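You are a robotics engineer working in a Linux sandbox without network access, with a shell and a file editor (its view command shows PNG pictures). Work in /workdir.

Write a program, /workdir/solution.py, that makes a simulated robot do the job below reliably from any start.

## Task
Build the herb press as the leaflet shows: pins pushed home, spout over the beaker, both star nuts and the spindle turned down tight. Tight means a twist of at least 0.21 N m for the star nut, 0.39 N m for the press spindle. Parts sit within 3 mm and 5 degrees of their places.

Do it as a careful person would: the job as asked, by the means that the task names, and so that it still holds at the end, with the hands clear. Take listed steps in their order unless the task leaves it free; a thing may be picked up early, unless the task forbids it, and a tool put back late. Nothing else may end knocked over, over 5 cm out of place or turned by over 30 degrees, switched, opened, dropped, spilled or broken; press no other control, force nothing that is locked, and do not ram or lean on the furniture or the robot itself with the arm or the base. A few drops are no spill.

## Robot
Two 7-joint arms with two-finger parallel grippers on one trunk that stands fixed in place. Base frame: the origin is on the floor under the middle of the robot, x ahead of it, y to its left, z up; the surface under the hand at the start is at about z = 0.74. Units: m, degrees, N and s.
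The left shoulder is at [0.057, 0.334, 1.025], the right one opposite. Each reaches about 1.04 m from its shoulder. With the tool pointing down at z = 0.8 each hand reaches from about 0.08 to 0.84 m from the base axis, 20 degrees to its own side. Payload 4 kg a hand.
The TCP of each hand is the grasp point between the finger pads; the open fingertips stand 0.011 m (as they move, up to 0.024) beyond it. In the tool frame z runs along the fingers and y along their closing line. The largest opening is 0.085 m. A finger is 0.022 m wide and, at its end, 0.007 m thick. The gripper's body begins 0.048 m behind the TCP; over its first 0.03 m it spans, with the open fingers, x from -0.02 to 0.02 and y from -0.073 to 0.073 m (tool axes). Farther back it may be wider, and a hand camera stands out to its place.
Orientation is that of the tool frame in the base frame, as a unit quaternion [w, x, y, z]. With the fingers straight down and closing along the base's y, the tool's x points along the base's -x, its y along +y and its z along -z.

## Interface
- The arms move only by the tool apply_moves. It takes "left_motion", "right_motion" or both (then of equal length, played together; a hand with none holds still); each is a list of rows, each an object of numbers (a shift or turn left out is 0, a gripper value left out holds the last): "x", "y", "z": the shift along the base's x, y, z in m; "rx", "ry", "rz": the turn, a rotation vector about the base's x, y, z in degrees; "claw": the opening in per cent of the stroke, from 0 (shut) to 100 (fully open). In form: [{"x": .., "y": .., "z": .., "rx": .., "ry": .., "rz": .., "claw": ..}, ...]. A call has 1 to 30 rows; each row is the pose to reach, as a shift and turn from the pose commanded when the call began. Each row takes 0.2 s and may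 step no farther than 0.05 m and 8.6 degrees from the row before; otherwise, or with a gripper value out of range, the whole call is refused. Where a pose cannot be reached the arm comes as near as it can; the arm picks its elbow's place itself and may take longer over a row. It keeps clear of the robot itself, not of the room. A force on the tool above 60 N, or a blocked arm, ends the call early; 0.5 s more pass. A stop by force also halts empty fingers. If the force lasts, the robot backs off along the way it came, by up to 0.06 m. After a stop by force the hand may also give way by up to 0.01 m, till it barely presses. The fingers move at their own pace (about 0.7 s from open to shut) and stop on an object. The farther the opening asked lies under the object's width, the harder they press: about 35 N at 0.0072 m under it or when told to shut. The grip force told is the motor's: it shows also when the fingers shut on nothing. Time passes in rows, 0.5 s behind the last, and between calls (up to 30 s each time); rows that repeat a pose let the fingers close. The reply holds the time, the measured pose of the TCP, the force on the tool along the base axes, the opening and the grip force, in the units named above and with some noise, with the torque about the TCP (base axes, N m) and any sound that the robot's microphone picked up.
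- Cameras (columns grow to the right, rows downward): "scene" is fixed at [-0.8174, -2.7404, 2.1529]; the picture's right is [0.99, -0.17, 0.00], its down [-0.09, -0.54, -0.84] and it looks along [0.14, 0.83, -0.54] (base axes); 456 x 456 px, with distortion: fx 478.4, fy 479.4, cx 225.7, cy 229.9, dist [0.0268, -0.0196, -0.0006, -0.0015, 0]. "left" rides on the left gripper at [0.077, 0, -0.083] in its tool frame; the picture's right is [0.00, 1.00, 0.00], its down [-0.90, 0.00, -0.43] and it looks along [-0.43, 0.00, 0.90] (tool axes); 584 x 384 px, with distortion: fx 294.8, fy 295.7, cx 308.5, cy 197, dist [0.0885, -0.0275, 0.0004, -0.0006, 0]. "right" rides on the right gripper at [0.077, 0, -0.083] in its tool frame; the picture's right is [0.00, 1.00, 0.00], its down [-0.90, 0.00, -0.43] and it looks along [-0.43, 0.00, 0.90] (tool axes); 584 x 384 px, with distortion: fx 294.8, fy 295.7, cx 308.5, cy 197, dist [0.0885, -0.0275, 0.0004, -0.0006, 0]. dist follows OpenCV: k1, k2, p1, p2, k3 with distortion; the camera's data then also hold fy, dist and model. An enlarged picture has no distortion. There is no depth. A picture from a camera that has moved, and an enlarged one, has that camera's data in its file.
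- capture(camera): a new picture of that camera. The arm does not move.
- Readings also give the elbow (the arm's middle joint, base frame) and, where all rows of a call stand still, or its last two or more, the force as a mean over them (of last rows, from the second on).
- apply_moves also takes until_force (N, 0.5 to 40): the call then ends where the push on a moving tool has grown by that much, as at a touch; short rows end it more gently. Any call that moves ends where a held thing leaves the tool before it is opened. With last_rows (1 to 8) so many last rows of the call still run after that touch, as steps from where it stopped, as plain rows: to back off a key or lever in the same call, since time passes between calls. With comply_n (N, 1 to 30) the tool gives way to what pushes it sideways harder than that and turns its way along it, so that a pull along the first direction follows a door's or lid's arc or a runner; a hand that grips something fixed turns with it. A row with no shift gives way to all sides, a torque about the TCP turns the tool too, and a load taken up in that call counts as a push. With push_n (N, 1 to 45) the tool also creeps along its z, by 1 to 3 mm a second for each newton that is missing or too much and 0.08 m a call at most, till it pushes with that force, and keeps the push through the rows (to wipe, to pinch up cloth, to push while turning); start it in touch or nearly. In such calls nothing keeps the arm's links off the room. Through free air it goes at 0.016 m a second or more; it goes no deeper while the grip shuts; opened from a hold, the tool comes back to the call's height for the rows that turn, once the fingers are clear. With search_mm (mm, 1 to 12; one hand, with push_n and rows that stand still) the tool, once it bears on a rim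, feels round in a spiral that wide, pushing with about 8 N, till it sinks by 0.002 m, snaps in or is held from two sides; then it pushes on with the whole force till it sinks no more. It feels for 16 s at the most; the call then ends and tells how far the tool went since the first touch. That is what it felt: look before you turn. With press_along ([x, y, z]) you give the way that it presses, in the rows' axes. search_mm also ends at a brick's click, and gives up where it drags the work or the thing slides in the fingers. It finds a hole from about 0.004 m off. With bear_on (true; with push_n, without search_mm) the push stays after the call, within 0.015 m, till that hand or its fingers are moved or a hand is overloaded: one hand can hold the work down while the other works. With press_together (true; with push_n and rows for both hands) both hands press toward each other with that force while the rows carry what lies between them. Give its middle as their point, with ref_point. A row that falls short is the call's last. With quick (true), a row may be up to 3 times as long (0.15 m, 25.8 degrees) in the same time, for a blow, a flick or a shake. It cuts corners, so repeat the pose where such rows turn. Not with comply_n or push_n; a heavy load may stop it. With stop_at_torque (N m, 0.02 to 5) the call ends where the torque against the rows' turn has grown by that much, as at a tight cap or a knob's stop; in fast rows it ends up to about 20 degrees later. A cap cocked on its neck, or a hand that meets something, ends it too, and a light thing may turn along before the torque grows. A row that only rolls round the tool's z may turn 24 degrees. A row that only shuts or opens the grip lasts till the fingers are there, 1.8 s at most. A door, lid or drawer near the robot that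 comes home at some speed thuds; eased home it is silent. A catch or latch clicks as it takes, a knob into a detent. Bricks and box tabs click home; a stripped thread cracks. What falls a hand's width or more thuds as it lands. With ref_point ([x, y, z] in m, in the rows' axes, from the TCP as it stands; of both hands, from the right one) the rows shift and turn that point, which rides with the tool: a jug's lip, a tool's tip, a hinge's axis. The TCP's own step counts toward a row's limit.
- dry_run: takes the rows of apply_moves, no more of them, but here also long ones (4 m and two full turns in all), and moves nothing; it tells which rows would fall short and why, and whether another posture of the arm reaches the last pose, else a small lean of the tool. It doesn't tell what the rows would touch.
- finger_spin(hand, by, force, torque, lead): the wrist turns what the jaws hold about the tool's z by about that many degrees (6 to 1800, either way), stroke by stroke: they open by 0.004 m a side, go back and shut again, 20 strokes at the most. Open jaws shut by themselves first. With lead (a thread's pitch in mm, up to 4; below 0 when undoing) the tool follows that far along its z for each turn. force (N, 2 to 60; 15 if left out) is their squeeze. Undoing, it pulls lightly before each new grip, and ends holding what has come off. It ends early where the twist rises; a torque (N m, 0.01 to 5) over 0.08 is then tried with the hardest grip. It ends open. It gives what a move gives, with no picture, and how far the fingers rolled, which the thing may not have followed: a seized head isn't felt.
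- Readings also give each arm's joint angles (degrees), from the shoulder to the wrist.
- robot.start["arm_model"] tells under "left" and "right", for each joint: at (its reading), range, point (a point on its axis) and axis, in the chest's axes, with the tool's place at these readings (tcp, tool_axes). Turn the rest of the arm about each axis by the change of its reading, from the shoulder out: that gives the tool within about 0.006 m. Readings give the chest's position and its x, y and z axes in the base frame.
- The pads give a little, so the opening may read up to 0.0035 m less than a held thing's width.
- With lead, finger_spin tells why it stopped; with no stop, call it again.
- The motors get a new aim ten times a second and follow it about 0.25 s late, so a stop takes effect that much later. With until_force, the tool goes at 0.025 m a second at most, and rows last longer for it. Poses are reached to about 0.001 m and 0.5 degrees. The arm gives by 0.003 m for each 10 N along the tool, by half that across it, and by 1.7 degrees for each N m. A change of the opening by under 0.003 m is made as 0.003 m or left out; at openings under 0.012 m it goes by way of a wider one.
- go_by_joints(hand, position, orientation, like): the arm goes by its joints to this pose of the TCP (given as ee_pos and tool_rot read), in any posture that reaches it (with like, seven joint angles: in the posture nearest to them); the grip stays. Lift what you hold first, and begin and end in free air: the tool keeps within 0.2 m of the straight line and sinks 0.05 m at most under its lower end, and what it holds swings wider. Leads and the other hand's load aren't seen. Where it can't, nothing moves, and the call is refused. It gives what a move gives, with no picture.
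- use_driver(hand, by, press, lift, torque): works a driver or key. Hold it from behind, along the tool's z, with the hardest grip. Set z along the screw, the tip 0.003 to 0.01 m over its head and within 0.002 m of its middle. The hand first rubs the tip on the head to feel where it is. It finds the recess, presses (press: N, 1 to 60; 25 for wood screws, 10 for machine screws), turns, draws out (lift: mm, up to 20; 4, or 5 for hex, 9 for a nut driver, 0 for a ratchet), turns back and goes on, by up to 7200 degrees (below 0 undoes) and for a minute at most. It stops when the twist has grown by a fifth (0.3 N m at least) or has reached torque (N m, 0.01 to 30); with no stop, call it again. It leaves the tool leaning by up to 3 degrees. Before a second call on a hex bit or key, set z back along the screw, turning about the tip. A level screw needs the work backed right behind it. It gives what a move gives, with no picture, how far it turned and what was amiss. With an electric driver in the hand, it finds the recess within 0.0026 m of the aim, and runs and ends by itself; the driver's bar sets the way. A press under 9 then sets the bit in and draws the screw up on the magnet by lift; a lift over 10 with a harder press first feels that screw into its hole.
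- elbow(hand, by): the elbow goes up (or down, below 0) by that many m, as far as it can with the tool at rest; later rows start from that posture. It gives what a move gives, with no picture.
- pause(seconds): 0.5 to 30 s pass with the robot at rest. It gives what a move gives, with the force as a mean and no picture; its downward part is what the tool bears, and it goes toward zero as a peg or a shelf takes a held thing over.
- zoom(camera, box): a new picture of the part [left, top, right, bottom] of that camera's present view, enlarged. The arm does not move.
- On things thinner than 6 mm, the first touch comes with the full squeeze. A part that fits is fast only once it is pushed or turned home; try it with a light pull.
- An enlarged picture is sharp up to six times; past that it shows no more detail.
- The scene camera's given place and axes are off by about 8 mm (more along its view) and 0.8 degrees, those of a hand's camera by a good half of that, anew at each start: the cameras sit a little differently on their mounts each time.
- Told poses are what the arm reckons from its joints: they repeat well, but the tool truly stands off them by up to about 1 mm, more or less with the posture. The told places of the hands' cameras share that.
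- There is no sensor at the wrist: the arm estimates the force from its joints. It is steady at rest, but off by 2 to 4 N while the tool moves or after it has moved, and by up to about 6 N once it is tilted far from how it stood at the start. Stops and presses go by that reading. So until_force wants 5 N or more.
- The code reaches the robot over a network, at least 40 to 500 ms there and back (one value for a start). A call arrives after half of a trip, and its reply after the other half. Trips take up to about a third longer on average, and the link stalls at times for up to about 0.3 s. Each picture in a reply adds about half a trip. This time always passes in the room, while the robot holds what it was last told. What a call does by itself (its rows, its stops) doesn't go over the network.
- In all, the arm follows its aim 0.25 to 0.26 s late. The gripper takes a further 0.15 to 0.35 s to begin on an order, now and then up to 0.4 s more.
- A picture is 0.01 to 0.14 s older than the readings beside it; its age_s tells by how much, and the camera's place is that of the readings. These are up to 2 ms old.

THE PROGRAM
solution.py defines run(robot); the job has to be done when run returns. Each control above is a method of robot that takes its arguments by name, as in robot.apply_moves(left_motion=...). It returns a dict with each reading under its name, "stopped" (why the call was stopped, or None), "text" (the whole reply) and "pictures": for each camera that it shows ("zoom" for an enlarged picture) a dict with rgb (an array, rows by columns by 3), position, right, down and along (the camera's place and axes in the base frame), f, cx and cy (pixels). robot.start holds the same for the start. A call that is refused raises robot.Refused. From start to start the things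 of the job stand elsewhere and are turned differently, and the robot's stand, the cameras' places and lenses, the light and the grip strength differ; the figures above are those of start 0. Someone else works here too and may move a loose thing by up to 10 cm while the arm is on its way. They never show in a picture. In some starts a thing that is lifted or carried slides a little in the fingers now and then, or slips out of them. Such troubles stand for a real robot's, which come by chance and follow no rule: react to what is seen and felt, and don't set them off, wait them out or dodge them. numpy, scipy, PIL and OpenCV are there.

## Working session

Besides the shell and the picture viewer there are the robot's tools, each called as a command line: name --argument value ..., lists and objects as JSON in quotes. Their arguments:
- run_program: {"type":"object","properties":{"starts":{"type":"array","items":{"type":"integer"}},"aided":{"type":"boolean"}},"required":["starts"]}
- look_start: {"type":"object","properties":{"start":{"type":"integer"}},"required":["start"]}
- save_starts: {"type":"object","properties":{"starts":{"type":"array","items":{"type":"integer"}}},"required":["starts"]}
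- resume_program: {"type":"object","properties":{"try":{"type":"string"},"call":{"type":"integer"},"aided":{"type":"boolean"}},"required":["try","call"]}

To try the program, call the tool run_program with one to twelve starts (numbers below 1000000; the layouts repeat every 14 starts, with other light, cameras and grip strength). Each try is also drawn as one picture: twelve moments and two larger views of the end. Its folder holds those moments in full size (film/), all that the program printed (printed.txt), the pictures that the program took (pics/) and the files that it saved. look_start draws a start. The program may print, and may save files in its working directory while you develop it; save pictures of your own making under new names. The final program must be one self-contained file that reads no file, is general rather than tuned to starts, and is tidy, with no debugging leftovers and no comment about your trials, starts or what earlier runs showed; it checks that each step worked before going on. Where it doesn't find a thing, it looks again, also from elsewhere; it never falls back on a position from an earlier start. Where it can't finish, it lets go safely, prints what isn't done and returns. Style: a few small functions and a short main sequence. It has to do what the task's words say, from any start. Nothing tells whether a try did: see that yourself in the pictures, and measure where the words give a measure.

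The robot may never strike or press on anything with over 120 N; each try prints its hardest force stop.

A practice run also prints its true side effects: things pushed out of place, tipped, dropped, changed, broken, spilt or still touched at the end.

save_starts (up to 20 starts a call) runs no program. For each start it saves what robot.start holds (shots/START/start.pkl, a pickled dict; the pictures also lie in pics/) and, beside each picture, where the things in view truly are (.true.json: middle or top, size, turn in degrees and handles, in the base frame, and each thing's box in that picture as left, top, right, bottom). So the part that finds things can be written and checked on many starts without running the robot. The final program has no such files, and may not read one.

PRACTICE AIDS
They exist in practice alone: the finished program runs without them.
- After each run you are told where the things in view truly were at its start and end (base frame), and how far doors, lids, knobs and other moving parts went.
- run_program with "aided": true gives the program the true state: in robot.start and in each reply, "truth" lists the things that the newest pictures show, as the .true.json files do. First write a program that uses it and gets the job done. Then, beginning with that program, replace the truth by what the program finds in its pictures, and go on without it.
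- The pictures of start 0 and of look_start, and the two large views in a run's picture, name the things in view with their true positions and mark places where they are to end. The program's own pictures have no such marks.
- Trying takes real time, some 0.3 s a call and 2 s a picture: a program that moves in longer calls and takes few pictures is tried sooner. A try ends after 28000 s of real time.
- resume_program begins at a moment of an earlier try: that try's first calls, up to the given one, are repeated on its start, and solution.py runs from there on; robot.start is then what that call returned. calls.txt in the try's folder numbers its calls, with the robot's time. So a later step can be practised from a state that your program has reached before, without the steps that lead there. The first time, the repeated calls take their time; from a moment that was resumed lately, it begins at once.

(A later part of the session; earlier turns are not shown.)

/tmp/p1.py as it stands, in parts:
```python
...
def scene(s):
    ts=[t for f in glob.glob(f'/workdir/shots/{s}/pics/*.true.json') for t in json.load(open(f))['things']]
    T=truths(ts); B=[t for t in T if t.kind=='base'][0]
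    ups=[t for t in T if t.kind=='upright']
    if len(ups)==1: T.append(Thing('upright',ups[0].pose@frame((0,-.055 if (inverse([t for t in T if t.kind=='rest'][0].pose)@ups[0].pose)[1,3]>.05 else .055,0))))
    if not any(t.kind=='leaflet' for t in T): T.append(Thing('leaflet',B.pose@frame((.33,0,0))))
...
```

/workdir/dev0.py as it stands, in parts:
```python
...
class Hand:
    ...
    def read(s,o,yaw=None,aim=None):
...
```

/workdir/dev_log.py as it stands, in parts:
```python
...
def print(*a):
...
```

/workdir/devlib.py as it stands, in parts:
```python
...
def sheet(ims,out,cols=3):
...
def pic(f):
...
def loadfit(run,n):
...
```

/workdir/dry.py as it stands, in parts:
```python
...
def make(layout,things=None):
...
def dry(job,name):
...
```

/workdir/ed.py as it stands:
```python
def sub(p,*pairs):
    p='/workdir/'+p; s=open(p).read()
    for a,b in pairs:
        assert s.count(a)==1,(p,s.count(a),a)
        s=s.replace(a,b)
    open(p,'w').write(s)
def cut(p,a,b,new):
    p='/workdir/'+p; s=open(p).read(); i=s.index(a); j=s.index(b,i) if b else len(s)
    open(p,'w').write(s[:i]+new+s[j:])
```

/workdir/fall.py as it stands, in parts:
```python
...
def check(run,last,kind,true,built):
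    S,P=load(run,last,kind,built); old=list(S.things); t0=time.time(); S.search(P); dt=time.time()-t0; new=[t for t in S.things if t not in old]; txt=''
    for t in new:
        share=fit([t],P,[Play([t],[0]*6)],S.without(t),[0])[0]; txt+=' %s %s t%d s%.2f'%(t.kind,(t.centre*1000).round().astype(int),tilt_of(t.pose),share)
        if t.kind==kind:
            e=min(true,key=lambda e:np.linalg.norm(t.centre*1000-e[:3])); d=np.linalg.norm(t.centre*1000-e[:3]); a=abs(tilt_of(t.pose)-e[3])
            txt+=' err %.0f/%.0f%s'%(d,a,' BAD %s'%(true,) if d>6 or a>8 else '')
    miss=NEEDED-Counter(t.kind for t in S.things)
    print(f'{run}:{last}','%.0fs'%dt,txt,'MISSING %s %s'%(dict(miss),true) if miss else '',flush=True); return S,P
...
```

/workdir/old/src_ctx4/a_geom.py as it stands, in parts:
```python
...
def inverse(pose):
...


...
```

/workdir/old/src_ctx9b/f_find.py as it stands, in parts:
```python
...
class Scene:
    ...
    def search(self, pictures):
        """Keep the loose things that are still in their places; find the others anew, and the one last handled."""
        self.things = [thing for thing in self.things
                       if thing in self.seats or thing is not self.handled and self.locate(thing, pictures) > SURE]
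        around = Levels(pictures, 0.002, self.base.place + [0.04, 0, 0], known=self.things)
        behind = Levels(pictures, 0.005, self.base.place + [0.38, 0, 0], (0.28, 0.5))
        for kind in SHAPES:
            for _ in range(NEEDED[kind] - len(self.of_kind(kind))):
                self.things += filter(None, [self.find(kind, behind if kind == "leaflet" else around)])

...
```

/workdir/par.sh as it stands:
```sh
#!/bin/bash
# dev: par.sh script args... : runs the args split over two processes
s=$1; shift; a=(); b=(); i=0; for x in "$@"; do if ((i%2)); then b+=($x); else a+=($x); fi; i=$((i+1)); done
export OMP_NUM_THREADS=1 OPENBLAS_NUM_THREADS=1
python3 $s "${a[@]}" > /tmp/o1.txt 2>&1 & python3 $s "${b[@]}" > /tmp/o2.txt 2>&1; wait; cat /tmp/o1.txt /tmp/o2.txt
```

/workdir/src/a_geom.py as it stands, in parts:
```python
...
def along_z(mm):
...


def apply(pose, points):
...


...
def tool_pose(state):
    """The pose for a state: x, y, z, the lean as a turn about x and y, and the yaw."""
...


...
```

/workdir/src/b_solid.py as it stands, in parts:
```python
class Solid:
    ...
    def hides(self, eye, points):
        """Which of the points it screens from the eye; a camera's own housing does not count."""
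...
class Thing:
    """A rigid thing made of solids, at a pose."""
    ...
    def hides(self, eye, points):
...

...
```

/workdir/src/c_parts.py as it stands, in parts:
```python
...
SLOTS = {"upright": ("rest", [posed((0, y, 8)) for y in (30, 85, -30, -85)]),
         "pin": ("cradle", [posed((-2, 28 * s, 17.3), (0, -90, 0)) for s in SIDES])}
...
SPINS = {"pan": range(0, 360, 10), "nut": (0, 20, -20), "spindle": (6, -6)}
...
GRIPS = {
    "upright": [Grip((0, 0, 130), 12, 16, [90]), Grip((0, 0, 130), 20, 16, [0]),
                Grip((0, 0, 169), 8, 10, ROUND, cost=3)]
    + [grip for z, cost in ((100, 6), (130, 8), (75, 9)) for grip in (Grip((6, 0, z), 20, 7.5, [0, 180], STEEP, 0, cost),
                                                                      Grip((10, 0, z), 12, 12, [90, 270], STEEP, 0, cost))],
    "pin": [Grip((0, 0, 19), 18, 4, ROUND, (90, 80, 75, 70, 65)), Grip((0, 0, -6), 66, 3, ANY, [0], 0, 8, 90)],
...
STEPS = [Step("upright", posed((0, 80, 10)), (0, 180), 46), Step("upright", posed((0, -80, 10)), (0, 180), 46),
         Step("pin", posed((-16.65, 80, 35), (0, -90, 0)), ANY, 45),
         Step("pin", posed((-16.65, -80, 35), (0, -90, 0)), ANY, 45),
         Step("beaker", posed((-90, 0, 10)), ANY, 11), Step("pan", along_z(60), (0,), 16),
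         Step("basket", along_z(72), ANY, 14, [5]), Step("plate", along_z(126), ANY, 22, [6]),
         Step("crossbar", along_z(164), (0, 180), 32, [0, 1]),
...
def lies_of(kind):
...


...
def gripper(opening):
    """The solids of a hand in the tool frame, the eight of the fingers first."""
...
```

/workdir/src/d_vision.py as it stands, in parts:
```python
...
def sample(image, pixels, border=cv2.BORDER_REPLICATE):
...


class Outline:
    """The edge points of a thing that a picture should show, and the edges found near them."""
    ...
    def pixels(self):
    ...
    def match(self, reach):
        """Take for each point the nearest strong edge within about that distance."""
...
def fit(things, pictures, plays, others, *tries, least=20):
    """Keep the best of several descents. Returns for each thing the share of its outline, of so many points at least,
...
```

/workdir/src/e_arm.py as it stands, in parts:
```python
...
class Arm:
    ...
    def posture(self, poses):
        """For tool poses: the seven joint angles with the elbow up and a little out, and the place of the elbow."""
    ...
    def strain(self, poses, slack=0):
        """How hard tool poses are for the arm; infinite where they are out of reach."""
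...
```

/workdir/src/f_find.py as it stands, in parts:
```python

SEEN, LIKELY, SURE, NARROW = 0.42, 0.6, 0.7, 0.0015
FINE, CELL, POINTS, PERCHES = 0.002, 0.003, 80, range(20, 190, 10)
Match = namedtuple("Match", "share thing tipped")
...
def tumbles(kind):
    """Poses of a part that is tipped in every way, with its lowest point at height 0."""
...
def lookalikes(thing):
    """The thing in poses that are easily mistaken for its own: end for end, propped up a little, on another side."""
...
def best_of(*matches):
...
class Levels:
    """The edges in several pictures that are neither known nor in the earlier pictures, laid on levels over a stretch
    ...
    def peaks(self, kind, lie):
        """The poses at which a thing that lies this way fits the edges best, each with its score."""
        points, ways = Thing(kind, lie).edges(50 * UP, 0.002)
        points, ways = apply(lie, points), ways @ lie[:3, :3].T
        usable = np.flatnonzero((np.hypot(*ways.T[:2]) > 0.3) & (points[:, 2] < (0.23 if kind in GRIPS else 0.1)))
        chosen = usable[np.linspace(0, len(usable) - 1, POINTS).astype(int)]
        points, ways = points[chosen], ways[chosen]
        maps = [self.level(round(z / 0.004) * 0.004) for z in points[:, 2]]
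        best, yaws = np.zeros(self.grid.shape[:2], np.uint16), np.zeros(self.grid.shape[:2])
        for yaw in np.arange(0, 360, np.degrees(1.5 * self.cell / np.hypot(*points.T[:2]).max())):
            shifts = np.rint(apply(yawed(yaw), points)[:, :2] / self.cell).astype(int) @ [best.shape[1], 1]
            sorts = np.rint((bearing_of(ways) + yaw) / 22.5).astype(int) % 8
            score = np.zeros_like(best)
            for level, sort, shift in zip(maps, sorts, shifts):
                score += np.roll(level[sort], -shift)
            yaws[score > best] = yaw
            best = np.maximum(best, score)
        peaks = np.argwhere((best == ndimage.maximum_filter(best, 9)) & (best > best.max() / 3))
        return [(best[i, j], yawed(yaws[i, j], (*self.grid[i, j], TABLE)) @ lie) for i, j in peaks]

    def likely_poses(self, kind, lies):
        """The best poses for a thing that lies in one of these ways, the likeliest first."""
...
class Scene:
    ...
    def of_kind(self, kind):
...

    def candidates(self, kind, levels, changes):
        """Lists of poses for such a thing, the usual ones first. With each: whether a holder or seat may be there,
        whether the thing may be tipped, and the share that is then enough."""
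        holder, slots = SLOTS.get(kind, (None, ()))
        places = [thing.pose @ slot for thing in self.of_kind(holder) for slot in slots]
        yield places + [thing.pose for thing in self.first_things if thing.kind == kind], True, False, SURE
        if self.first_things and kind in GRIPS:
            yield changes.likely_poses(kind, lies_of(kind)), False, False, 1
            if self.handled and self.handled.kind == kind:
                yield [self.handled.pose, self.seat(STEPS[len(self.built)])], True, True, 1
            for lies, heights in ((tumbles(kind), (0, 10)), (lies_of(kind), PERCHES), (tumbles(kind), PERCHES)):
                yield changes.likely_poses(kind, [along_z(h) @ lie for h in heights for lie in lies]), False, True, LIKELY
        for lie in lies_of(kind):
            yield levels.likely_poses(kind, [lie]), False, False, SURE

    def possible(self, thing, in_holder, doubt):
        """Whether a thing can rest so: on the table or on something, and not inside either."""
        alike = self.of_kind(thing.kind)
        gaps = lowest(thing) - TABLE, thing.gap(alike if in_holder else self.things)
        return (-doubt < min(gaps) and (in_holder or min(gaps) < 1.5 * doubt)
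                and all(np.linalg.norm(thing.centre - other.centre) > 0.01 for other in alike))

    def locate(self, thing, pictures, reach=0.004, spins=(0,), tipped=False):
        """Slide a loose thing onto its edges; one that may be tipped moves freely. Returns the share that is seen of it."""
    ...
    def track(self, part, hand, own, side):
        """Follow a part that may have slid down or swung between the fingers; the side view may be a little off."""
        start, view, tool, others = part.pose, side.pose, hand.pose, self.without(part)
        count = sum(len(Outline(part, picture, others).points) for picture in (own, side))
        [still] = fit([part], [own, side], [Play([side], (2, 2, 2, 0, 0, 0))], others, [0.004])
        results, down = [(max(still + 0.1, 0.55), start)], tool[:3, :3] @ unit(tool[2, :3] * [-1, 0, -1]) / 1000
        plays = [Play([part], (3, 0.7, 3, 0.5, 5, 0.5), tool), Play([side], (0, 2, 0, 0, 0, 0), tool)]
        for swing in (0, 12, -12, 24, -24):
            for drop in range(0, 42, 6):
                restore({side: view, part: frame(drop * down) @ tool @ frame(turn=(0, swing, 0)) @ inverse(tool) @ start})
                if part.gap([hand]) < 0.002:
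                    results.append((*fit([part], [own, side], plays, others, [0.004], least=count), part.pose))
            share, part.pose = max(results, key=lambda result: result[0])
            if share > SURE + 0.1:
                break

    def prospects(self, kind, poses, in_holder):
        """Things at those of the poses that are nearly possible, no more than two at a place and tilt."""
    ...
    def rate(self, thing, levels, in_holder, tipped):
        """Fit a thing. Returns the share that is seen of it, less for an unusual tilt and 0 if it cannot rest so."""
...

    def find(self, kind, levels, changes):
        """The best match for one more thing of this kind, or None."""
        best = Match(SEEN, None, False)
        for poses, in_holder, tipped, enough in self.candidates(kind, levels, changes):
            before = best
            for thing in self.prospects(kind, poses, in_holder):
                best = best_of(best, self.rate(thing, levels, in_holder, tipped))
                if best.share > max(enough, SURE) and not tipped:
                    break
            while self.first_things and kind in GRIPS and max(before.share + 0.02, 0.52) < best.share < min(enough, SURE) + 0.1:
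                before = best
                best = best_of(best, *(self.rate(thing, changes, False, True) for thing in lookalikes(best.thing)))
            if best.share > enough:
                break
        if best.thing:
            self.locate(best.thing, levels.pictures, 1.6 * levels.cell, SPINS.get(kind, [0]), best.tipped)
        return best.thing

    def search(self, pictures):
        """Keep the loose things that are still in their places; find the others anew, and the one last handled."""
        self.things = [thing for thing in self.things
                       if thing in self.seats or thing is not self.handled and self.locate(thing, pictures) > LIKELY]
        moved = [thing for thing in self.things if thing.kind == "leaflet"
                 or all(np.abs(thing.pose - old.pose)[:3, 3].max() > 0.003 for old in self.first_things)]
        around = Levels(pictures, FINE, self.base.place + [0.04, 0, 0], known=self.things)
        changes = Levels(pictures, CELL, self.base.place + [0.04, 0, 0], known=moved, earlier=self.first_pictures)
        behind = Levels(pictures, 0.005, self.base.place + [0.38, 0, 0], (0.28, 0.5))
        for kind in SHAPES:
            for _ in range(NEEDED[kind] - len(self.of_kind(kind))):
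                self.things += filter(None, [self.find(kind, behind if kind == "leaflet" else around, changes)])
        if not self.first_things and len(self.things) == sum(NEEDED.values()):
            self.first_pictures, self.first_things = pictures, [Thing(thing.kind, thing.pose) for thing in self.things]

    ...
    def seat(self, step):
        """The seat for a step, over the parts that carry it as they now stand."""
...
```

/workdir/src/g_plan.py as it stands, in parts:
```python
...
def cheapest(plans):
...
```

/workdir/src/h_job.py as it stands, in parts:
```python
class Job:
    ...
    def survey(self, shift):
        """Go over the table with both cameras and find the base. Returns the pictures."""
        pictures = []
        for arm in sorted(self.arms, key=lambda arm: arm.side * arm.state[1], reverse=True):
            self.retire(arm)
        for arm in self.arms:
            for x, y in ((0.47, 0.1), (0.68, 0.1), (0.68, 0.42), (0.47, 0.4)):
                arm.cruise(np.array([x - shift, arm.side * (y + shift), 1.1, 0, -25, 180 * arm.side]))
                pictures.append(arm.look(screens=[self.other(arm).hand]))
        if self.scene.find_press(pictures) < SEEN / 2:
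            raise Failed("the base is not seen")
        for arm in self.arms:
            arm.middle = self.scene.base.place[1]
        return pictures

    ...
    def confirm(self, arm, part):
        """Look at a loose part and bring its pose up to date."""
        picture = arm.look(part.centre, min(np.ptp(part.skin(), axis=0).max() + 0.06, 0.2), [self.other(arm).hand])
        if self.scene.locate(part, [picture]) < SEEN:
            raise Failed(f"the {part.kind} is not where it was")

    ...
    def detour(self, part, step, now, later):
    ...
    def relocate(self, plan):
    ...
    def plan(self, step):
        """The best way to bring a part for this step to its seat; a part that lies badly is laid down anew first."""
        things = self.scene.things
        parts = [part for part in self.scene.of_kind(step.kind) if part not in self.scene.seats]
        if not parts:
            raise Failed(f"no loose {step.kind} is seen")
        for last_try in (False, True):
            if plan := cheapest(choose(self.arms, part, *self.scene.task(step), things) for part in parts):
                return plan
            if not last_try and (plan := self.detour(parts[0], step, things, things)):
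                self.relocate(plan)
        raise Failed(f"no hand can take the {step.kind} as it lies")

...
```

View /workdir/v/a.png

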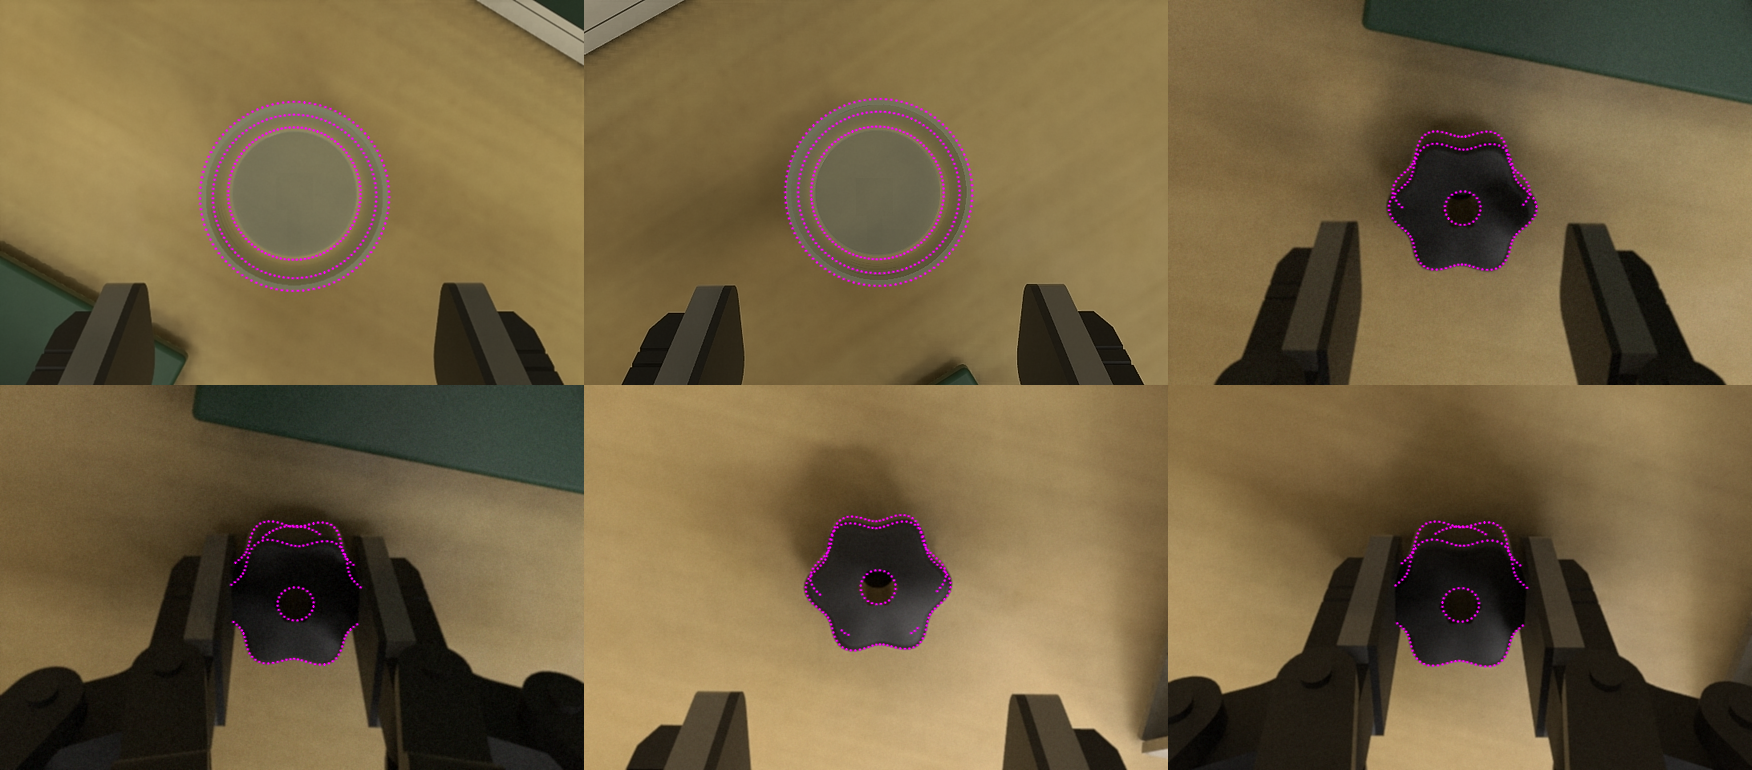

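View /workdir/v/b.png

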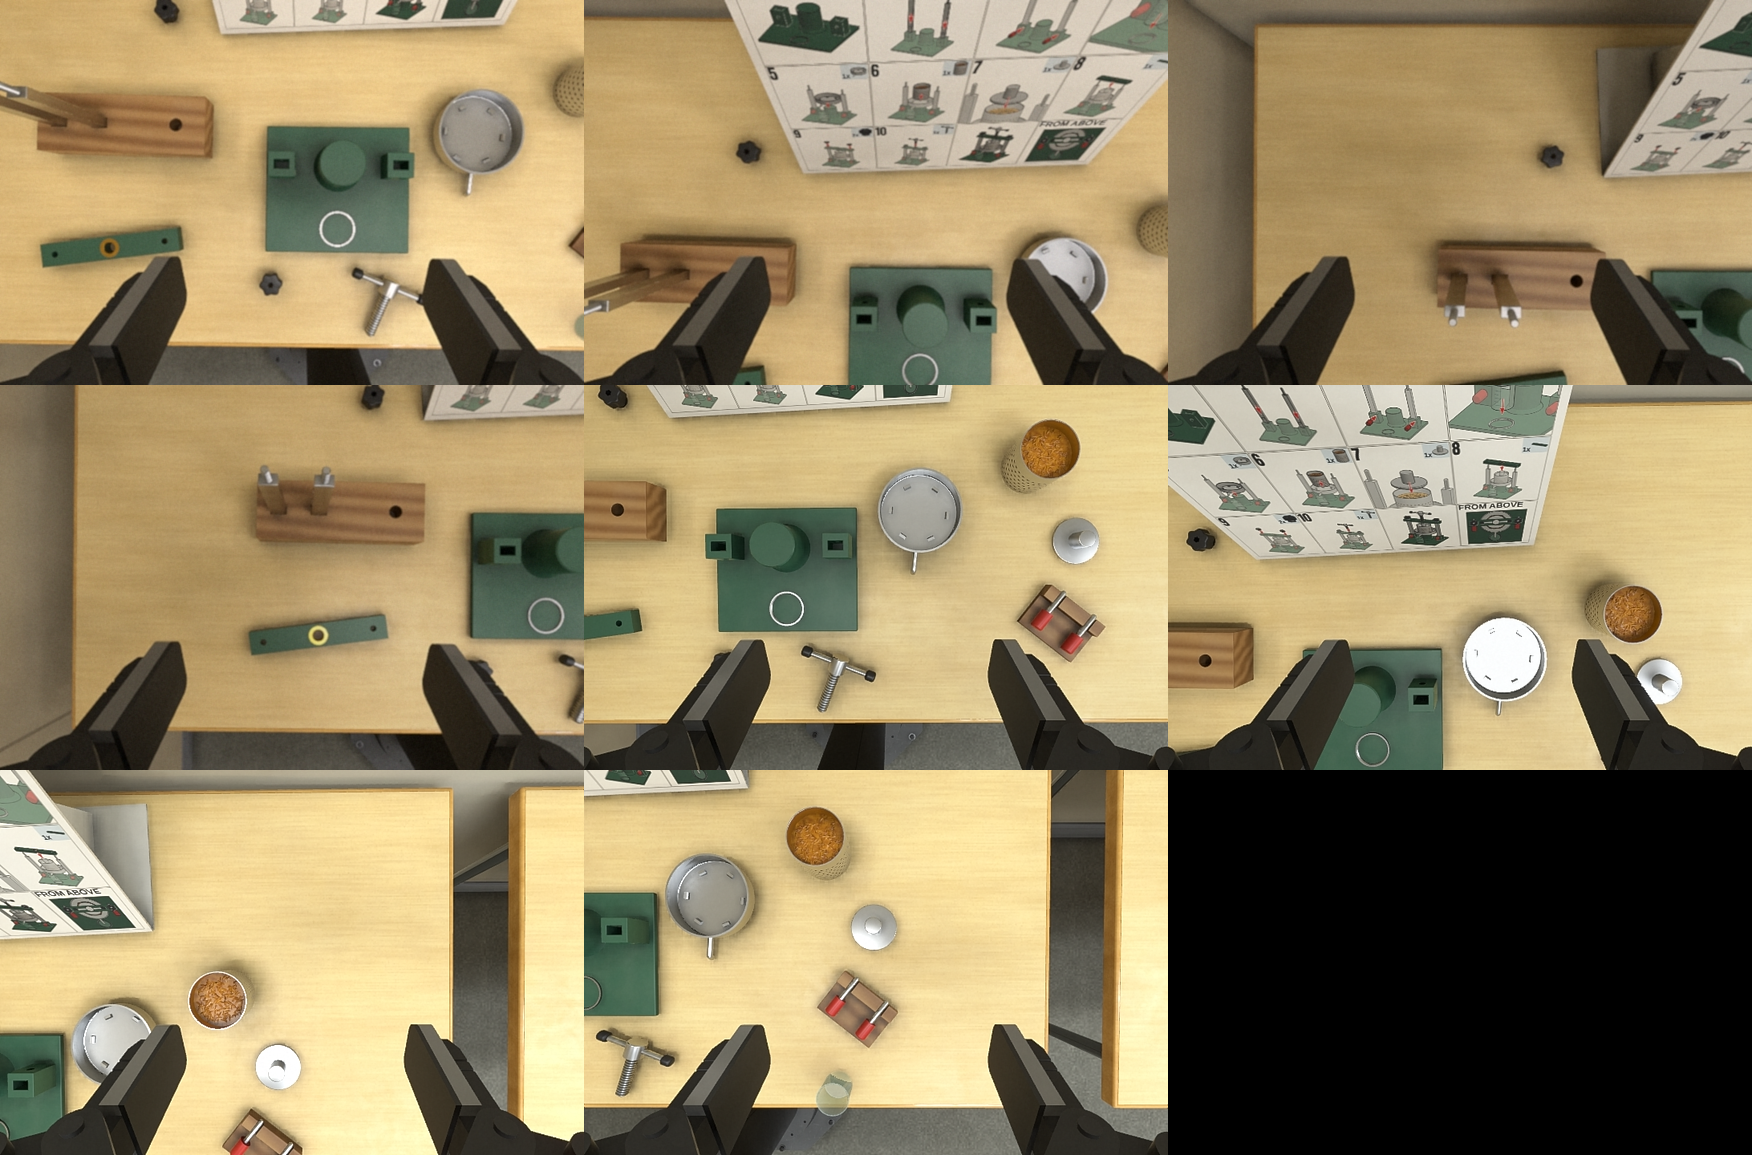

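```bash
cd /workdir && python3 - <<'E'
import glob,re,collections,numpy as np
P=collections.defaultdict(list);F=[];O=collections.defaultdict(list)
for f in sorted(glob.glob('runs/0[34]*/log.txt')):
    if f<'runs/033': continue
    kind=None
    for l in open(f):
        if m:=re.search(r'PLAN (\w+)',l): kind=m[1]
        if 'SEATED' in l and kind!='nut' and kind!='spindle': kind=None
        if (m:=re.search(r' confirm ([\d.]+) ',l)) and kind: P[kind].append(float(m[1]))
        if (m:=re.search(r' observe ([\d.]+) base ([\d.]+)',l)) and kind: O[kind].append((float(m[1]),float(m[2])))
        if 'FAILED in confirm' in l or 'FAILED in observe' in l: F.append(f[5:-8]+' '+re.sub(r'\[c\d+ t\d+ ','',l.strip()).replace('FAILED in','').replace('is not where it was','')[:150])
for k,v in P.items(): print(k,len(v),np.sort(v)[:8],np.median(v),'| observe',np.sort([a for a,b in O[k]])[:5],np.sort([b for a,b in O[k]])[:3])
print('\n'.join(F))
E
```

```text
upright 226 [0.42 0.44 0.44 0.46 0.5  0.54 0.55 0.56] 0.83 | observe [0.49 0.72 0.73 0.75 0.76] [0.81 0.82 0.82]
pin 204 [0.63 0.64 0.65 0.66 0.66 0.66 0.68 0.68] 0.79 | observe [0.75 0.75 0.75 0.76 0.76] [0.79 0.8  0.81]
beaker 99 [0.43 0.46 0.48 0.52 0.55 0.56 0.56 0.58] 0.66 | observe [0.64 0.65 0.65 0.67 0.67] [0.76 0.76 0.76]
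pan 99 [0.62 0.65 0.66 0.69 0.69 0.69 0.71 0.71] 0.8 | observe [0.68 0.68 0.7  0.7  0.71] [0.8  0.81 0.84]
basket 93 [0.54 0.55 0.55 0.58 0.58 0.59 0.59 0.62] 0.71 | observe [0.81 0.82 0.82 0.83 0.83] [0.79 0.8  0.8 ]
plate 99 [0.64 0.66 0.7  0.71 0.71 0.72 0.73 0.73] 0.83 | observe [0.79 0.8  0.8  0.82 0.82] [0.85 0.89 0.89]
crossbar 93 [0.64 0.73 0.74 0.75 0.8  0.84 0.85 0.85] 0.93 | observe [0.74 0.78 0.86 0.87 0.88] [0.86 0.86 0.88]
nut 173 [0.44 0.45 0.45 0.46 0.47 0.48 0.48 0.49] 0.67 | observe [0.31 0.6  0.61 0.62 0.63] [0.   0.77 0.77]
spindle 60 [0.55 0.64 0.64 0.64 0.68 0.68 0.68 0.69] 0.815 | observe [0.3  0.35 0.58 0.59 0.6 ] [0.   0.   0.03]
034_start60 p72]  confirm : the pan  {'pan': 0.12}
034_start66 p71]  confirm : the spindle  {'spindle': 0.32}
034_start66 p88]  confirm : the upright  {'upright': 0.2}
034_start66 p97]  confirm : the upright  {'upright': 0.32}
034_start66 p115]  confirm : the upright  {'upright': 0.32}
034_start66 p140]  confirm : the upright  {'upright': 0.4}
038_start70 p151]  confirm : the nut  {'nut': 0.45}
038_start70 p172]  observe : the nut or the press is not where it should be {'base': 0.98, 'upright': 0.61, 'pin': 0.65, 'beaker': 0.81, 'pan': 0.91, 'basket': 0.
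038_start70 p190]  confirm : the nut  {'nut': 0.44}
038_start70 p200]  confirm : the nut  {'nut': 0.47}
038_start70 p210]  confirm : the nut  {'nut': 0.48}
038_start80 p100]  confirm : the basket  {'basket': 0.08}
038_start81 p180]  confirm : the spindle  {'spindle': 0.28}
038_start81 p197]  confirm : the spindle  {'spindle': 0.19}
038_start82 p191]  observe : the spindle or the press is not where it should be {'base': 0.97, 'upright': 0.65, 'pin': 0.0, 'beaker': 0.68, 'pan': 0.82, 'basket':
038_start82 p200]  confirm : the spindle  {'spindle': 0.24}
038_start82 p209]  confirm : the spindle  {'spindle': 0.16}
038_start82 p218]  confirm : the spindle  {'spindle': 0.24}
038_start82 p227]  confirm : the spindle  {'spindle': 0.42}
038_start82 p244]  confirm : the spindle  {'spindle': 0.38}
039_start1 p269]  confirm : the nut  {'nut': 0.25}
039_start1 p278]  confirm : the nut  {'nut': 0.22}
039_start1 p287]  confirm : the nut  {'nut': 0.26}
039_start1 p296]  confirm : the nut  {'nut': 0.27}
039_start1 p305]  confirm : the nut  {'nut': 0.33}
039_start1 p314]  confirm : the nut  {'nut': 0.24}
039_start4 p82]  confirm : the upright  {'upright': 0.4}
039_start4 p91]  confirm : the upright  {'upright': 0.15}
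039_start6 p52]  confirm : the upright  {'upright': 0.29}
039_start6 p71]  observe : the upright or the press is not where it should be {'base': 0.87, 'upright': 0.33}
039_start6 p82]  confirm : the upright  {'upright': 0.29}
039_start6 p91]  confirm : the upright  {'upright': 0.3}
039_start6 p101]  confirm : the upright  {'upright': 0.29}
039_start9 p125]  confirm : the beaker  {'beaker': 0.23}
039_start9 p134]  confirm : the beaker  {'beaker': 0.24}
039_start9 p143]  confirm : the beaker  {'beaker': 0.07}
039_start9 p152]  confirm : the beaker  {'beaker': 0.18}
039_start9 p161]  confirm : the beaker  {'beaker': 0.25}
039_start9 p170]  confirm : the beaker  {'beaker': 0.12}
040_start12 p148]  confirm : the pan  {'pan': 0.09}
040_start2 p139]  confirm : the pan  {'pan': 0.06}
041_start100 p60]  confirm : the beaker  {'beaker': 0.38}
041_start100 p69]  confirm : the beaker  {'beaker': 0.37}
041_start100 p78]  confirm : the beaker  {'beaker': 0.36}
041_start100 p87]  confirm : the beaker  {'beaker': 0.37}
041_start102 p156]  confirm : the nut  {'nut': 0.24}
041_start102 p165]  confirm : the nut  {'nut': 0.23}
041_start103 p120]  confirm : the nut  {'nut': 0.05}
041_start103 p131]  confirm : the nut  {'nut': 0.41}
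041_start99 p88]  confirm : the basket  {'basket': 0.03}
```

```bash
cd /workdir && cat > /tmp/cov.py <<'E'
exec(open('/workdir/dry.py').read().split("if __name__")[0])
job=make(4); X,Y=np.meshgrid(np.arange(.28,.96,.005),np.arange(.64,-.64,-.005),indexing='ij'); pts=np.c_[X.ravel(),Y.ravel(),0*X.ravel()+.75]
def cover(views,w):
    n=np.zeros(len(pts))
    for arm in job.arms:
        for x,y,*r in views:
            P=tool_pose(np.array([x,arm.side*y,1.1,0,r[0] if r else -25,180*arm.side])); C=P@arm.mount; p=apply(inverse(C),pts); px=295*p[:,:2]/p[:,2:]+[292,192]
            n+=((px>8)&(px<[576,376])).all(1)&~Thing('hand',P,gripper(w)).hides(C[:3,3],pts)
            if arm.side>0 and w==85: print((x,y,*r),'%.1f'%arm.strain(P),arm.posture(P)[0][3:].round(),end=' | ')
    print(); return n.reshape(X.shape)
A=((.47,.1),(.68,.1),(.68,.42),(.47,.4)); B=((.38,.26),(.47,.1),(.68,.1),(.68,.42),(.47,.4)); C=((.38,.22),(.47,.07),(.68,.1),(.68,.42),(.47,.36),(.38,.5))
ims=[]
for v,w in ((A,85),(A,0),(B,85),(B,0),(C,85),(C,0)):
    n=cover(v,w); print(w,[round((n==k).mean(),3) for k in (0,1)],[round((n[:, 16:-16]==k).mean(),3) for k in (0,1)])
    ims.append(cv2.resize(np.uint8(np.array([[255,0,0],[255,200,0],[120,200,120],[40,140,40],[0,90,0]])[np.minimum(n,4).astype(int)][::-1]),None,fx=2,fy=2,interpolation=0))
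sheet([np.pad(i,((4,4),(4,4),(0,0))) for i in ims],'/workdir/v/a.png',2)
E
python3 /tmp/cov.py
```

```text
(0.47, 0.1) 0.0 [ 94.  41.  70. -66.] | (0.68, 0.1) 0.1 [ 57.  37.  73. -41.] | (0.68, 0.42) 0.0 [68. 23. 64. -6.] | (0.47, 0.4) 0.0 [105.  24.  58. -14.] | 
85 [np.float64(0.021), np.float64(0.112)] [np.float64(0.0), np.float64(0.065)]

0 [np.float64(0.015), np.float64(0.159)] [np.float64(0.012), np.float64(0.099)]
(0.38, 0.26) 0.0 [114.  37.  71. -57.] | (0.47, 0.1) 0.0 [ 94.  41.  70. -66.] | (0.68, 0.1) 0.1 [ 57.  37.  73. -41.] | (0.68, 0.42) 0.0 [68. 23. 64. -6.] | (0.47, 0.4) 0.0 [105.  24.  58. -14.] | 
85 [np.float64(0.0), np.float64(0.068)] [np.float64(0.0), np.float64(0.017)]

0 [np.float64(0.002), np.float64(0.06)] [np.float64(0.003), np.float64(0.026)]
(0.38, 0.22) 0.0 [113.  40.  73. -66.] | (0.47, 0.07) 0.0 [ 91.  42.  72. -68.] | (0.68, 0.1) 0.1 [ 57.  37.  73. -41.] | (0.68, 0.42) 0.0 [68. 23. 64. -6.] | (0.47, 0.36) 0.0 [106.  28.  59. -24.] | (0.38, 0.5) 0.0 [109.  11.  59.  16.] | 
85 [np.float64(0.0), np.float64(0.04)] [np.float64(0.0), np.float64(0.009)]

0 [np.float64(0.0), np.float64(0.048)] [np.float64(0.0), np.float64(0.017)]
```

View /workdir/v/a.png

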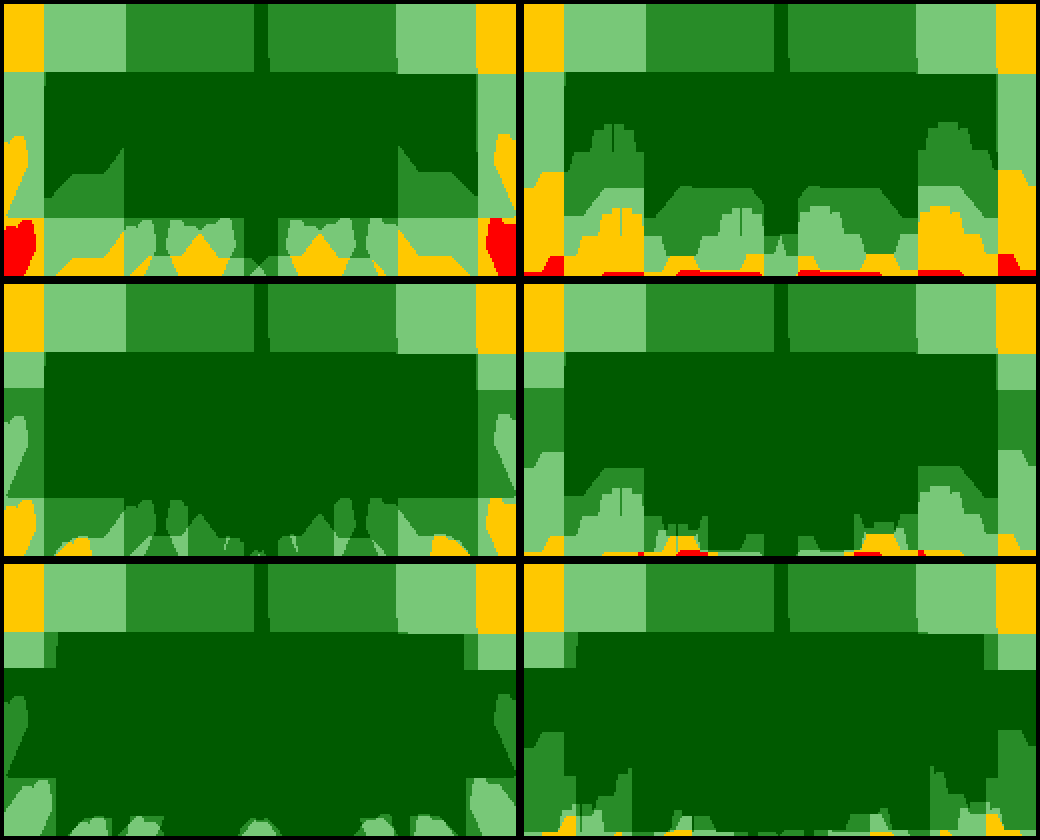

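```bash
cd /workdir && cat > /tmp/noise.py <<'E'
exec(open('/workdir/devlib.py').read())
np.set_printoptions(precision=2)
def noise(p):
    gy,gx=np.gradient(p.lab,axis=(0,1)); return np.median(np.linalg.norm(gx,axis=2)),np.median(np.linalg.norm(gy,axis=2))
def slopes(o):
    o.match(0); offs=np.arange(-2,2.1,.5); across=o.pixels()[:,None]+offs[:,None]*o.normals[:,None]
    c=np.mean([sample(o.picture.lab,across+k*o.along[:,None]) for k in (-1.5,0,1.5)],axis=0); return np.linalg.norm(c[:,2:]-c[:,:-2],axis=2).max(1)
for run,n in (('041_start100',60),('041_start100',69),('041_start103',130),('041_start103',131),('041_start102',125),('041_start103',120),('041_start102',156),('041_start99',88),('038_start82',227),('038_start82',244),('034_start66',140),('039_start4',82),('039_start1',305)):
    f,P=loadfit(run,n); t=Thing(*f['after'][0]); o=Outline(t,P[0],[Thing(*x) for x in f['others']])
    print(run,n,t.kind,'%.2f'%f['shares'][0],'noise',np.round(noise(P[0]),2),'L %.0f'%np.median(P[0].lab[...,0]),'px/mm %.1f'%(o.scale/1000),np.percentile(slopes(o),[10,25,50,75,90]))
for run in ('041_start100','041_start102','041_start103','041_start98'):
    print(run,[np.round(noise(pic(f'/workdir/runs/{run}/p{n:03d}.pkl')),2) for n in (0,3,4,7,9,13,20,30)])
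E
python3 /tmp/noise.py
```

```text
041_start100 60 beaker 0.38 noise [0.23 0.24] L 52 px/mm 3.1 [0.68 0.78 2.99 6.1  6.48]
041_start100 69 beaker 0.37 noise [0.21 0.23] L 45 px/mm 3.1 [0.64 0.74 2.81 6.15 6.76]
041_start103 130 nut 0.60 noise [0.56 0.57] L 44 px/mm 4.0 [ 1.26  2.59  5.   10.8  12.07]
041_start103 131 nut 0.41 noise [0.55 0.56] L 29 px/mm 3.9 [ 0.62  0.86  1.49  4.59 11.85]
041_start102 125 nut 0.50 noise [0.43 0.43] L 41 px/mm 3.9 [ 0.61  0.89  2.23  5.22 14.83]
041_start103 120 nut 0.05 noise [0.53 0.53] L 50 px/mm 3.9 [0.43 0.52 0.65 0.79 0.99]
041_start102 156 nut 0.24 noise [0.27 0.24] L 79 px/mm 4.0 [0.4  0.63 1.12 2.98 6.31]
041_start99 88 basket 0.03 noise [0.31 0.35] L 65 px/mm 2.5 [0.26 0.34 0.43 0.62 0.89]
038_start82 227 spindle 0.42 noise [0.35 0.28] L 72 px/mm 1.9 [ 0.31  0.5   1.91 11.42 13.02]
038_start82 244 spindle 0.38 noise [0.36 0.28] L 66 px/mm 1.9 [ 0.32  0.52  1.48  7.33 10.  ]
034_start66 140 upright 0.40 noise [0.33 0.26] L 35 px/mm 1.7 [0.3  0.37 0.59 2.25 8.53]
039_start4 82 upright 0.40 noise [0.28 0.3 ] L 27 px/mm 1.4 [ 0.4   0.77  1.97  5.72 11.34]
039_start1 305 nut 0.33 noise [0.35 0.36] L 69 px/mm 4.3 [ 0.5   0.76  1.53  4.13 11.65]
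041_start100 [array([0.29, 0.39], dtype=float32), array([0.28, 0.36], dtype=float32), array([0.29, 0.37], dtype=float32), array([0.27, 0.34], dtype=float32), array([0.28, 0.32], dtype=float32), array([0.31, 0.33], dtype=float32), array([0.23, 0.23], dtype=float32), array([0.25, 0.35], dtype=float32)]
041_start102 [array([0.46, 0.59], dtype=float32), array([0.44, 0.51], dtype=float32), array([0.33, 0.48], dtype=float32), array([0.35, 0.48], dtype=float32), array([0.47, 0.49], dtype=float32), array([0.33, 0.35], dtype=float32), array([0.27, 0.27], dtype=float32), array([0.42, 0.51], dtype=float32)]
041_start103 [array([0.6 , 0.66], dtype=float32), array([0.59, 0.61], dtype=float32), array([0.63, 0.71], dtype=float32), array([0.62, 0.67], dtype=float32), array([0.59, 0.6 ], dtype=float32), array([0.6 , 0.63], dtype=float32), array([0.58, 0.57], dtype=float32), array([0.55, 0.61], dtype=float32)]
041_start98 [array([0.29, 0.42], dtype=float32), array([0.26, 0.33], dtype=float32), array([0.33, 0.44], dtype=float32), array([0.32, 0.41], dtype=float32), array([0.27, 0.3 ], dtype=float32), array([0.32, 0.33], dtype=float32), array([0.27, 0.26], dtype=float32), array([0.24, 0.33], dtype=float32)]
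```

```bash
cd /workdir && cat > /tmp/e5.py <<'E'
from ed import *
cut('src/f_find.py','    def candidates(self, kind, levels, changes):','    def possible(','''    def candidates(self, kind, levels, changes):
        """Sources of poses for such a thing, the usual ones first: the levels to search with the ways to lie there, or
        None with fixed poses. With each: whether the thing may be tipped, and the share that makes it needless."""
        holder, slots = SLOTS.get(kind, (None, ()))
        places = [thing.pose @ slot for thing in self.of_kind(holder) for slot in slots]
        yield None, places + [thing.pose for thing in self.first_things if thing.kind == kind], False, SURE
        if self.first_things and kind in GRIPS:
            yield changes, lies_of(kind), False, PLAIN
            if self.handled and self.handled.kind == kind:
                yield None, [self.handled.pose, self.seat(STEPS[len(self.built)])], True, PLAIN
            for lies, heights, enough in ((tumbles(kind), (0, 10), PLAIN), (lies_of(kind), PERCHES, SURE),
                                          (tumbles(kind), PERCHES, LIKELY)):
                yield changes, [along_z(height) @ lie for height in heights for lie in lies], True, enough
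        for lie in lies_of(kind):
            yield levels, [lie], False, LIKELY if kind in SLOTS else SURE

''')
cut('src/f_find.py','    def find(self, kind, levels, changes):','    def search(','''    def find(self, kind, levels, changes):
        """The best match for one more thing of this kind, or None."""
        best = Match(SEEN, None, False)
        for source, poses, tipped, enough in self.candidates(kind, levels, changes):
            if best.share > enough:
                continue
            before = best
            for thing in self.prospects(kind, source.likely_poses(kind, poses) if source else poses, not source):
                best = best_of(best, self.rate(thing, levels, not source, tipped))
                if best.share > max(enough, SURE):
                    break
            while source is changes and max(before.share + 0.02, 0.52) < best.share < PLAIN:
                before = best
                best = best_of(best, *(self.rate(thing, changes, False, True) for thing in lookalikes(best.thing)))
        if best.thing:
            self.locate(best.thing, levels.pictures, 1.6 * levels.cell, SPINS.get(kind, [0]), best.tipped)
        return best.thing

''')
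sub('src/f_find.py',('SEEN, LIKELY, SURE, NARROW = 0.42, 0.6, 0.7, 0.0015\nFINE, CELL, POINTS, PERCHES = 0.002, 0.003, 80, range(20, 190, 10)',
 '# Shares of an outline that a picture bears out, and the reach of a narrow fit.\nFAINT, SEEN, LIKELY, SURE, PLAIN, NARROW = 0.33, 0.42, 0.6, 0.7, 0.8, 0.0015\nPERCHES = range(20, 190, 10)'),
 ('len(usable) - 1, POINTS)','len(usable) - 1, 80)'),('Levels(pictures, FINE,','Levels(pictures, 0.002,'),('Levels(pictures, CELL,','Levels(pictures, 0.003,'),
 ('if share > SURE + 0.1:','if share > PLAIN:'))
sub('src/h_job.py',('for x, y in ((0.47, 0.1), (0.68, 0.1), (0.68, 0.42), (0.47, 0.4)):','for x, y in ((0.38, 0.22), (0.47, 0.07), (0.68, 0.1), (0.68, 0.42), (0.47, 0.36), (0.38, 0.48)):'),
 ('if self.scene.locate(part, [picture]) < SEEN:','if self.scene.locate(part, [picture]) < FAINT:'),
 ('''            if not last_try and (plan := self.detour(parts[0], step, things, things)):
                self.relocate(plan)
        raise''','''            if not last_try and (plan := cheapest(self.detour(part, step, things, things) for part in parts)):
                self.relocate(plan)
        self.scene.handled = parts[-1]
        raise'''))
s=open('fall.py').read().replace("e=min(true,key","e=min(true or [(0,0,0,0)],key"); open('fall.py','w').write(s)
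E
python3 /tmp/e5.py; (./par.sh fall.py 039_start1 039_start4 039_start6 039_start9 040_start7 040_start12 040_start2 040_start5 > /tmp/fall_all.txt 2>&1 &) ; sed -n '/def survey/,/def take_stock/p' src/h_job.py | head -5; sleep 560; cat /tmp/o1.txt /tmp/o2.txt | cut -c1-150
```

```text
    def survey(self, shift):
        """Go over the table with both cameras and find the base. Returns the pictures."""
        pictures = []
        for arm in sorted(self.arms, key=lambda arm: arm.side * arm.state[1], reverse=True):
            self.retire(arm)
039_start1:26 6s  upright [693 442 838] t0 s0.86 err 1/0 
039_start1:50 12s  upright [539 250 746] t90 s0.88 err 1/0 nut [632 243 750] t0 s0.88 
039_start1:74 7s  pin [472   2 749] t86 s0.82 err 7/16 BAD [(420, -259, 757, 90), (473, 0, 755, 102)] 
039_start1:98 8s  pin [ 492 -207  749] t86 s0.85 err 1/4 
039_start1:122 22s  beaker [ 428 -104  767] t0 s0.79 err 2/0 
039_start1:144 103s  pan [ 632 -106  757] t0 s0.78 err 1/0 
039_start1:170 7s  basket [ 677 -180  775] t0 s0.82 err 1/0 
039_start1:194 5s  plate [ 630 -338  756] t0 s0.89 err 1/0 
039_start1:218 12s  crossbar [463 240 754] t23 s0.94 err 0/1 
039_start1:242 7s  nut [416 166 750] t179 s0.88 err 1/0 
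039_start1:268 9s  nut [377 270 754] t65 s0.88 err 0/0 
039_start6:28 51s  upright [651 134 869] t0 s0.81 err 1/0 
040_start7:28 47s  upright [545 244 754] t86 s0.82 err 1/1 nut [588 192 750] t0 s0.86 
040_start2:28 93s  upright [516 308 757] t83 s0.88 err 2/0 nut [461 370 750] t0 s0.89 nut [424 317 750] t0 s0.85 
040_start2:52 26s  upright [522 286 759] t81 s0.88 err 1/1 
040_start2:80 12s  pin [ 583 -370  758] t90 s0.85 err 1/1 
040_start2:102 22s  pin [ 527 -454  749] t86 s0.79 err 1/4 
040_start2:126 22s  beaker [ 813 -129  767] t0 s0.77 err 2/0 
039_start4:28 6s  upright [601 382 838] t0 s0.85 err 2/0 
039_start4:43 8s  upright [547 213 830] t0 s0.86 err 1/0 
039_start4:79 17s  upright [455 188 753] t84 s0.89 err 2/0 
039_start4:125 7s  pin [ 433 -122  749] t86 s0.84 err 2/4 
039_start4:147 6s  pin [ 418 -380  757] t90 s0.91 err 1/0 
039_start4:171 71s  beaker [ 317 -334  767] t0 s0.79 err 2/0 
039_start4:199 132s  pan [469  50 820] t5 s0.82 err 1/0 
039_start9:26 7s  upright [605 318 838] t0 s0.83 err 1/0 
039_start9:48 7s  upright [607 373 838] t0 s0.85 err 0/0 
039_start9:74 12s  pin [439  33 761] t89 s0.86 err 1/2 
039_start9:100 8s  pin [ 439 -207  749] t86 s0.84 err 1/4 
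039_start9:124 23s  beaker [ 718 -110  761] t90 s0.76 err 1/0 
040_start12:26 7s  upright [623 406 838] t0 s0.83 err 1/0 
040_start12:54 38s  upright [575 179 830] t0 s0.80 err 0/0 
040_start12:76 11s  pin [ 486 -210  758] t90 s0.89 err 2/0 
040_start12:102 11s  pin [ 488 -211  756] t86 s0.87 err 2/4 
040_start12:124 21s  beaker [ 422 -396  767] t0 s0.76 err 2/0 
040_start12:146 90s  pan [ 707 -193  757] t0 s0.77 err 3/0 
040_start12:180 5s  basket [ 512 -469  775] t0 s0.88 err 2/0 
040_start12:204 5s  plate [ 571 -281  756] t0 s0.86 err 2/0 
040_start12:215 5s  plate [ 573 -279  756] t0 s0.87 err 2/0 
040_start12:241 6s  crossbar [393 138 748] t0 s0.84 err 856/0 BAD [] 
```

```bash
cd /workdir; pgrep -af fall.py; tail -n +19 /tmp/o1.txt | cut -c1-170; echo; tail -n +22 /tmp/o2.txt | cut -c1-170; grep -n "0.38, 0.22\|FAINT" src/*.py | cut -c1-140
```

```text
12374 /bin/bash ./par.sh fall.py 039_start1 039_start4 039_start6 039_start9 040_start7 040_start12 040_start2 040_start5
040_start2:160 124s  pan [512 -29 761] t8 s0.82 err 1/0 
040_start2:184 25s  basket [ 613 -155  775] t0 s0.80 err 1/0 
040_start2:208 6s  plate [486 102 756] t0 s0.88 err 1/0 
040_start2:232 13s  crossbar [515 201 759] t6 s0.91 err 2/1 

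040_start12:241 6s  crossbar [393 138 748] t0 s0.84 err 856/0 BAD [] 
040_start12:265 51s  nut [642 295 790] t2 s0.89 err 1/2 
040_start12:293 109s  nut [647  19 751] t96 s0.59 err 36/7 BAD [(598, 131, 937, 0), (618, 2, 765, 90)] 
040_start5:26 156s  upright [690 267 838] t0 s0.73 err 2/0 nut [414 -69 750] t0 s0.88 nut [410 258 750] t0 s0.83 
src/f_find.py:4:FAINT, SEEN, LIKELY, SURE, PLAIN, NARROW = 0.33, 0.42, 0.6, 0.7, 0.8, 0.0015
src/h_job.py:61:            for x, y in ((0.38, 0.22), (0.47, 0.07), (0.68, 0.1), (0.68, 0.42), (0.47, 0.36), (0.38, 0.48)):
src/h_job.py:97:        if self.scene.locate(part, [picture]) < FAINT:
```

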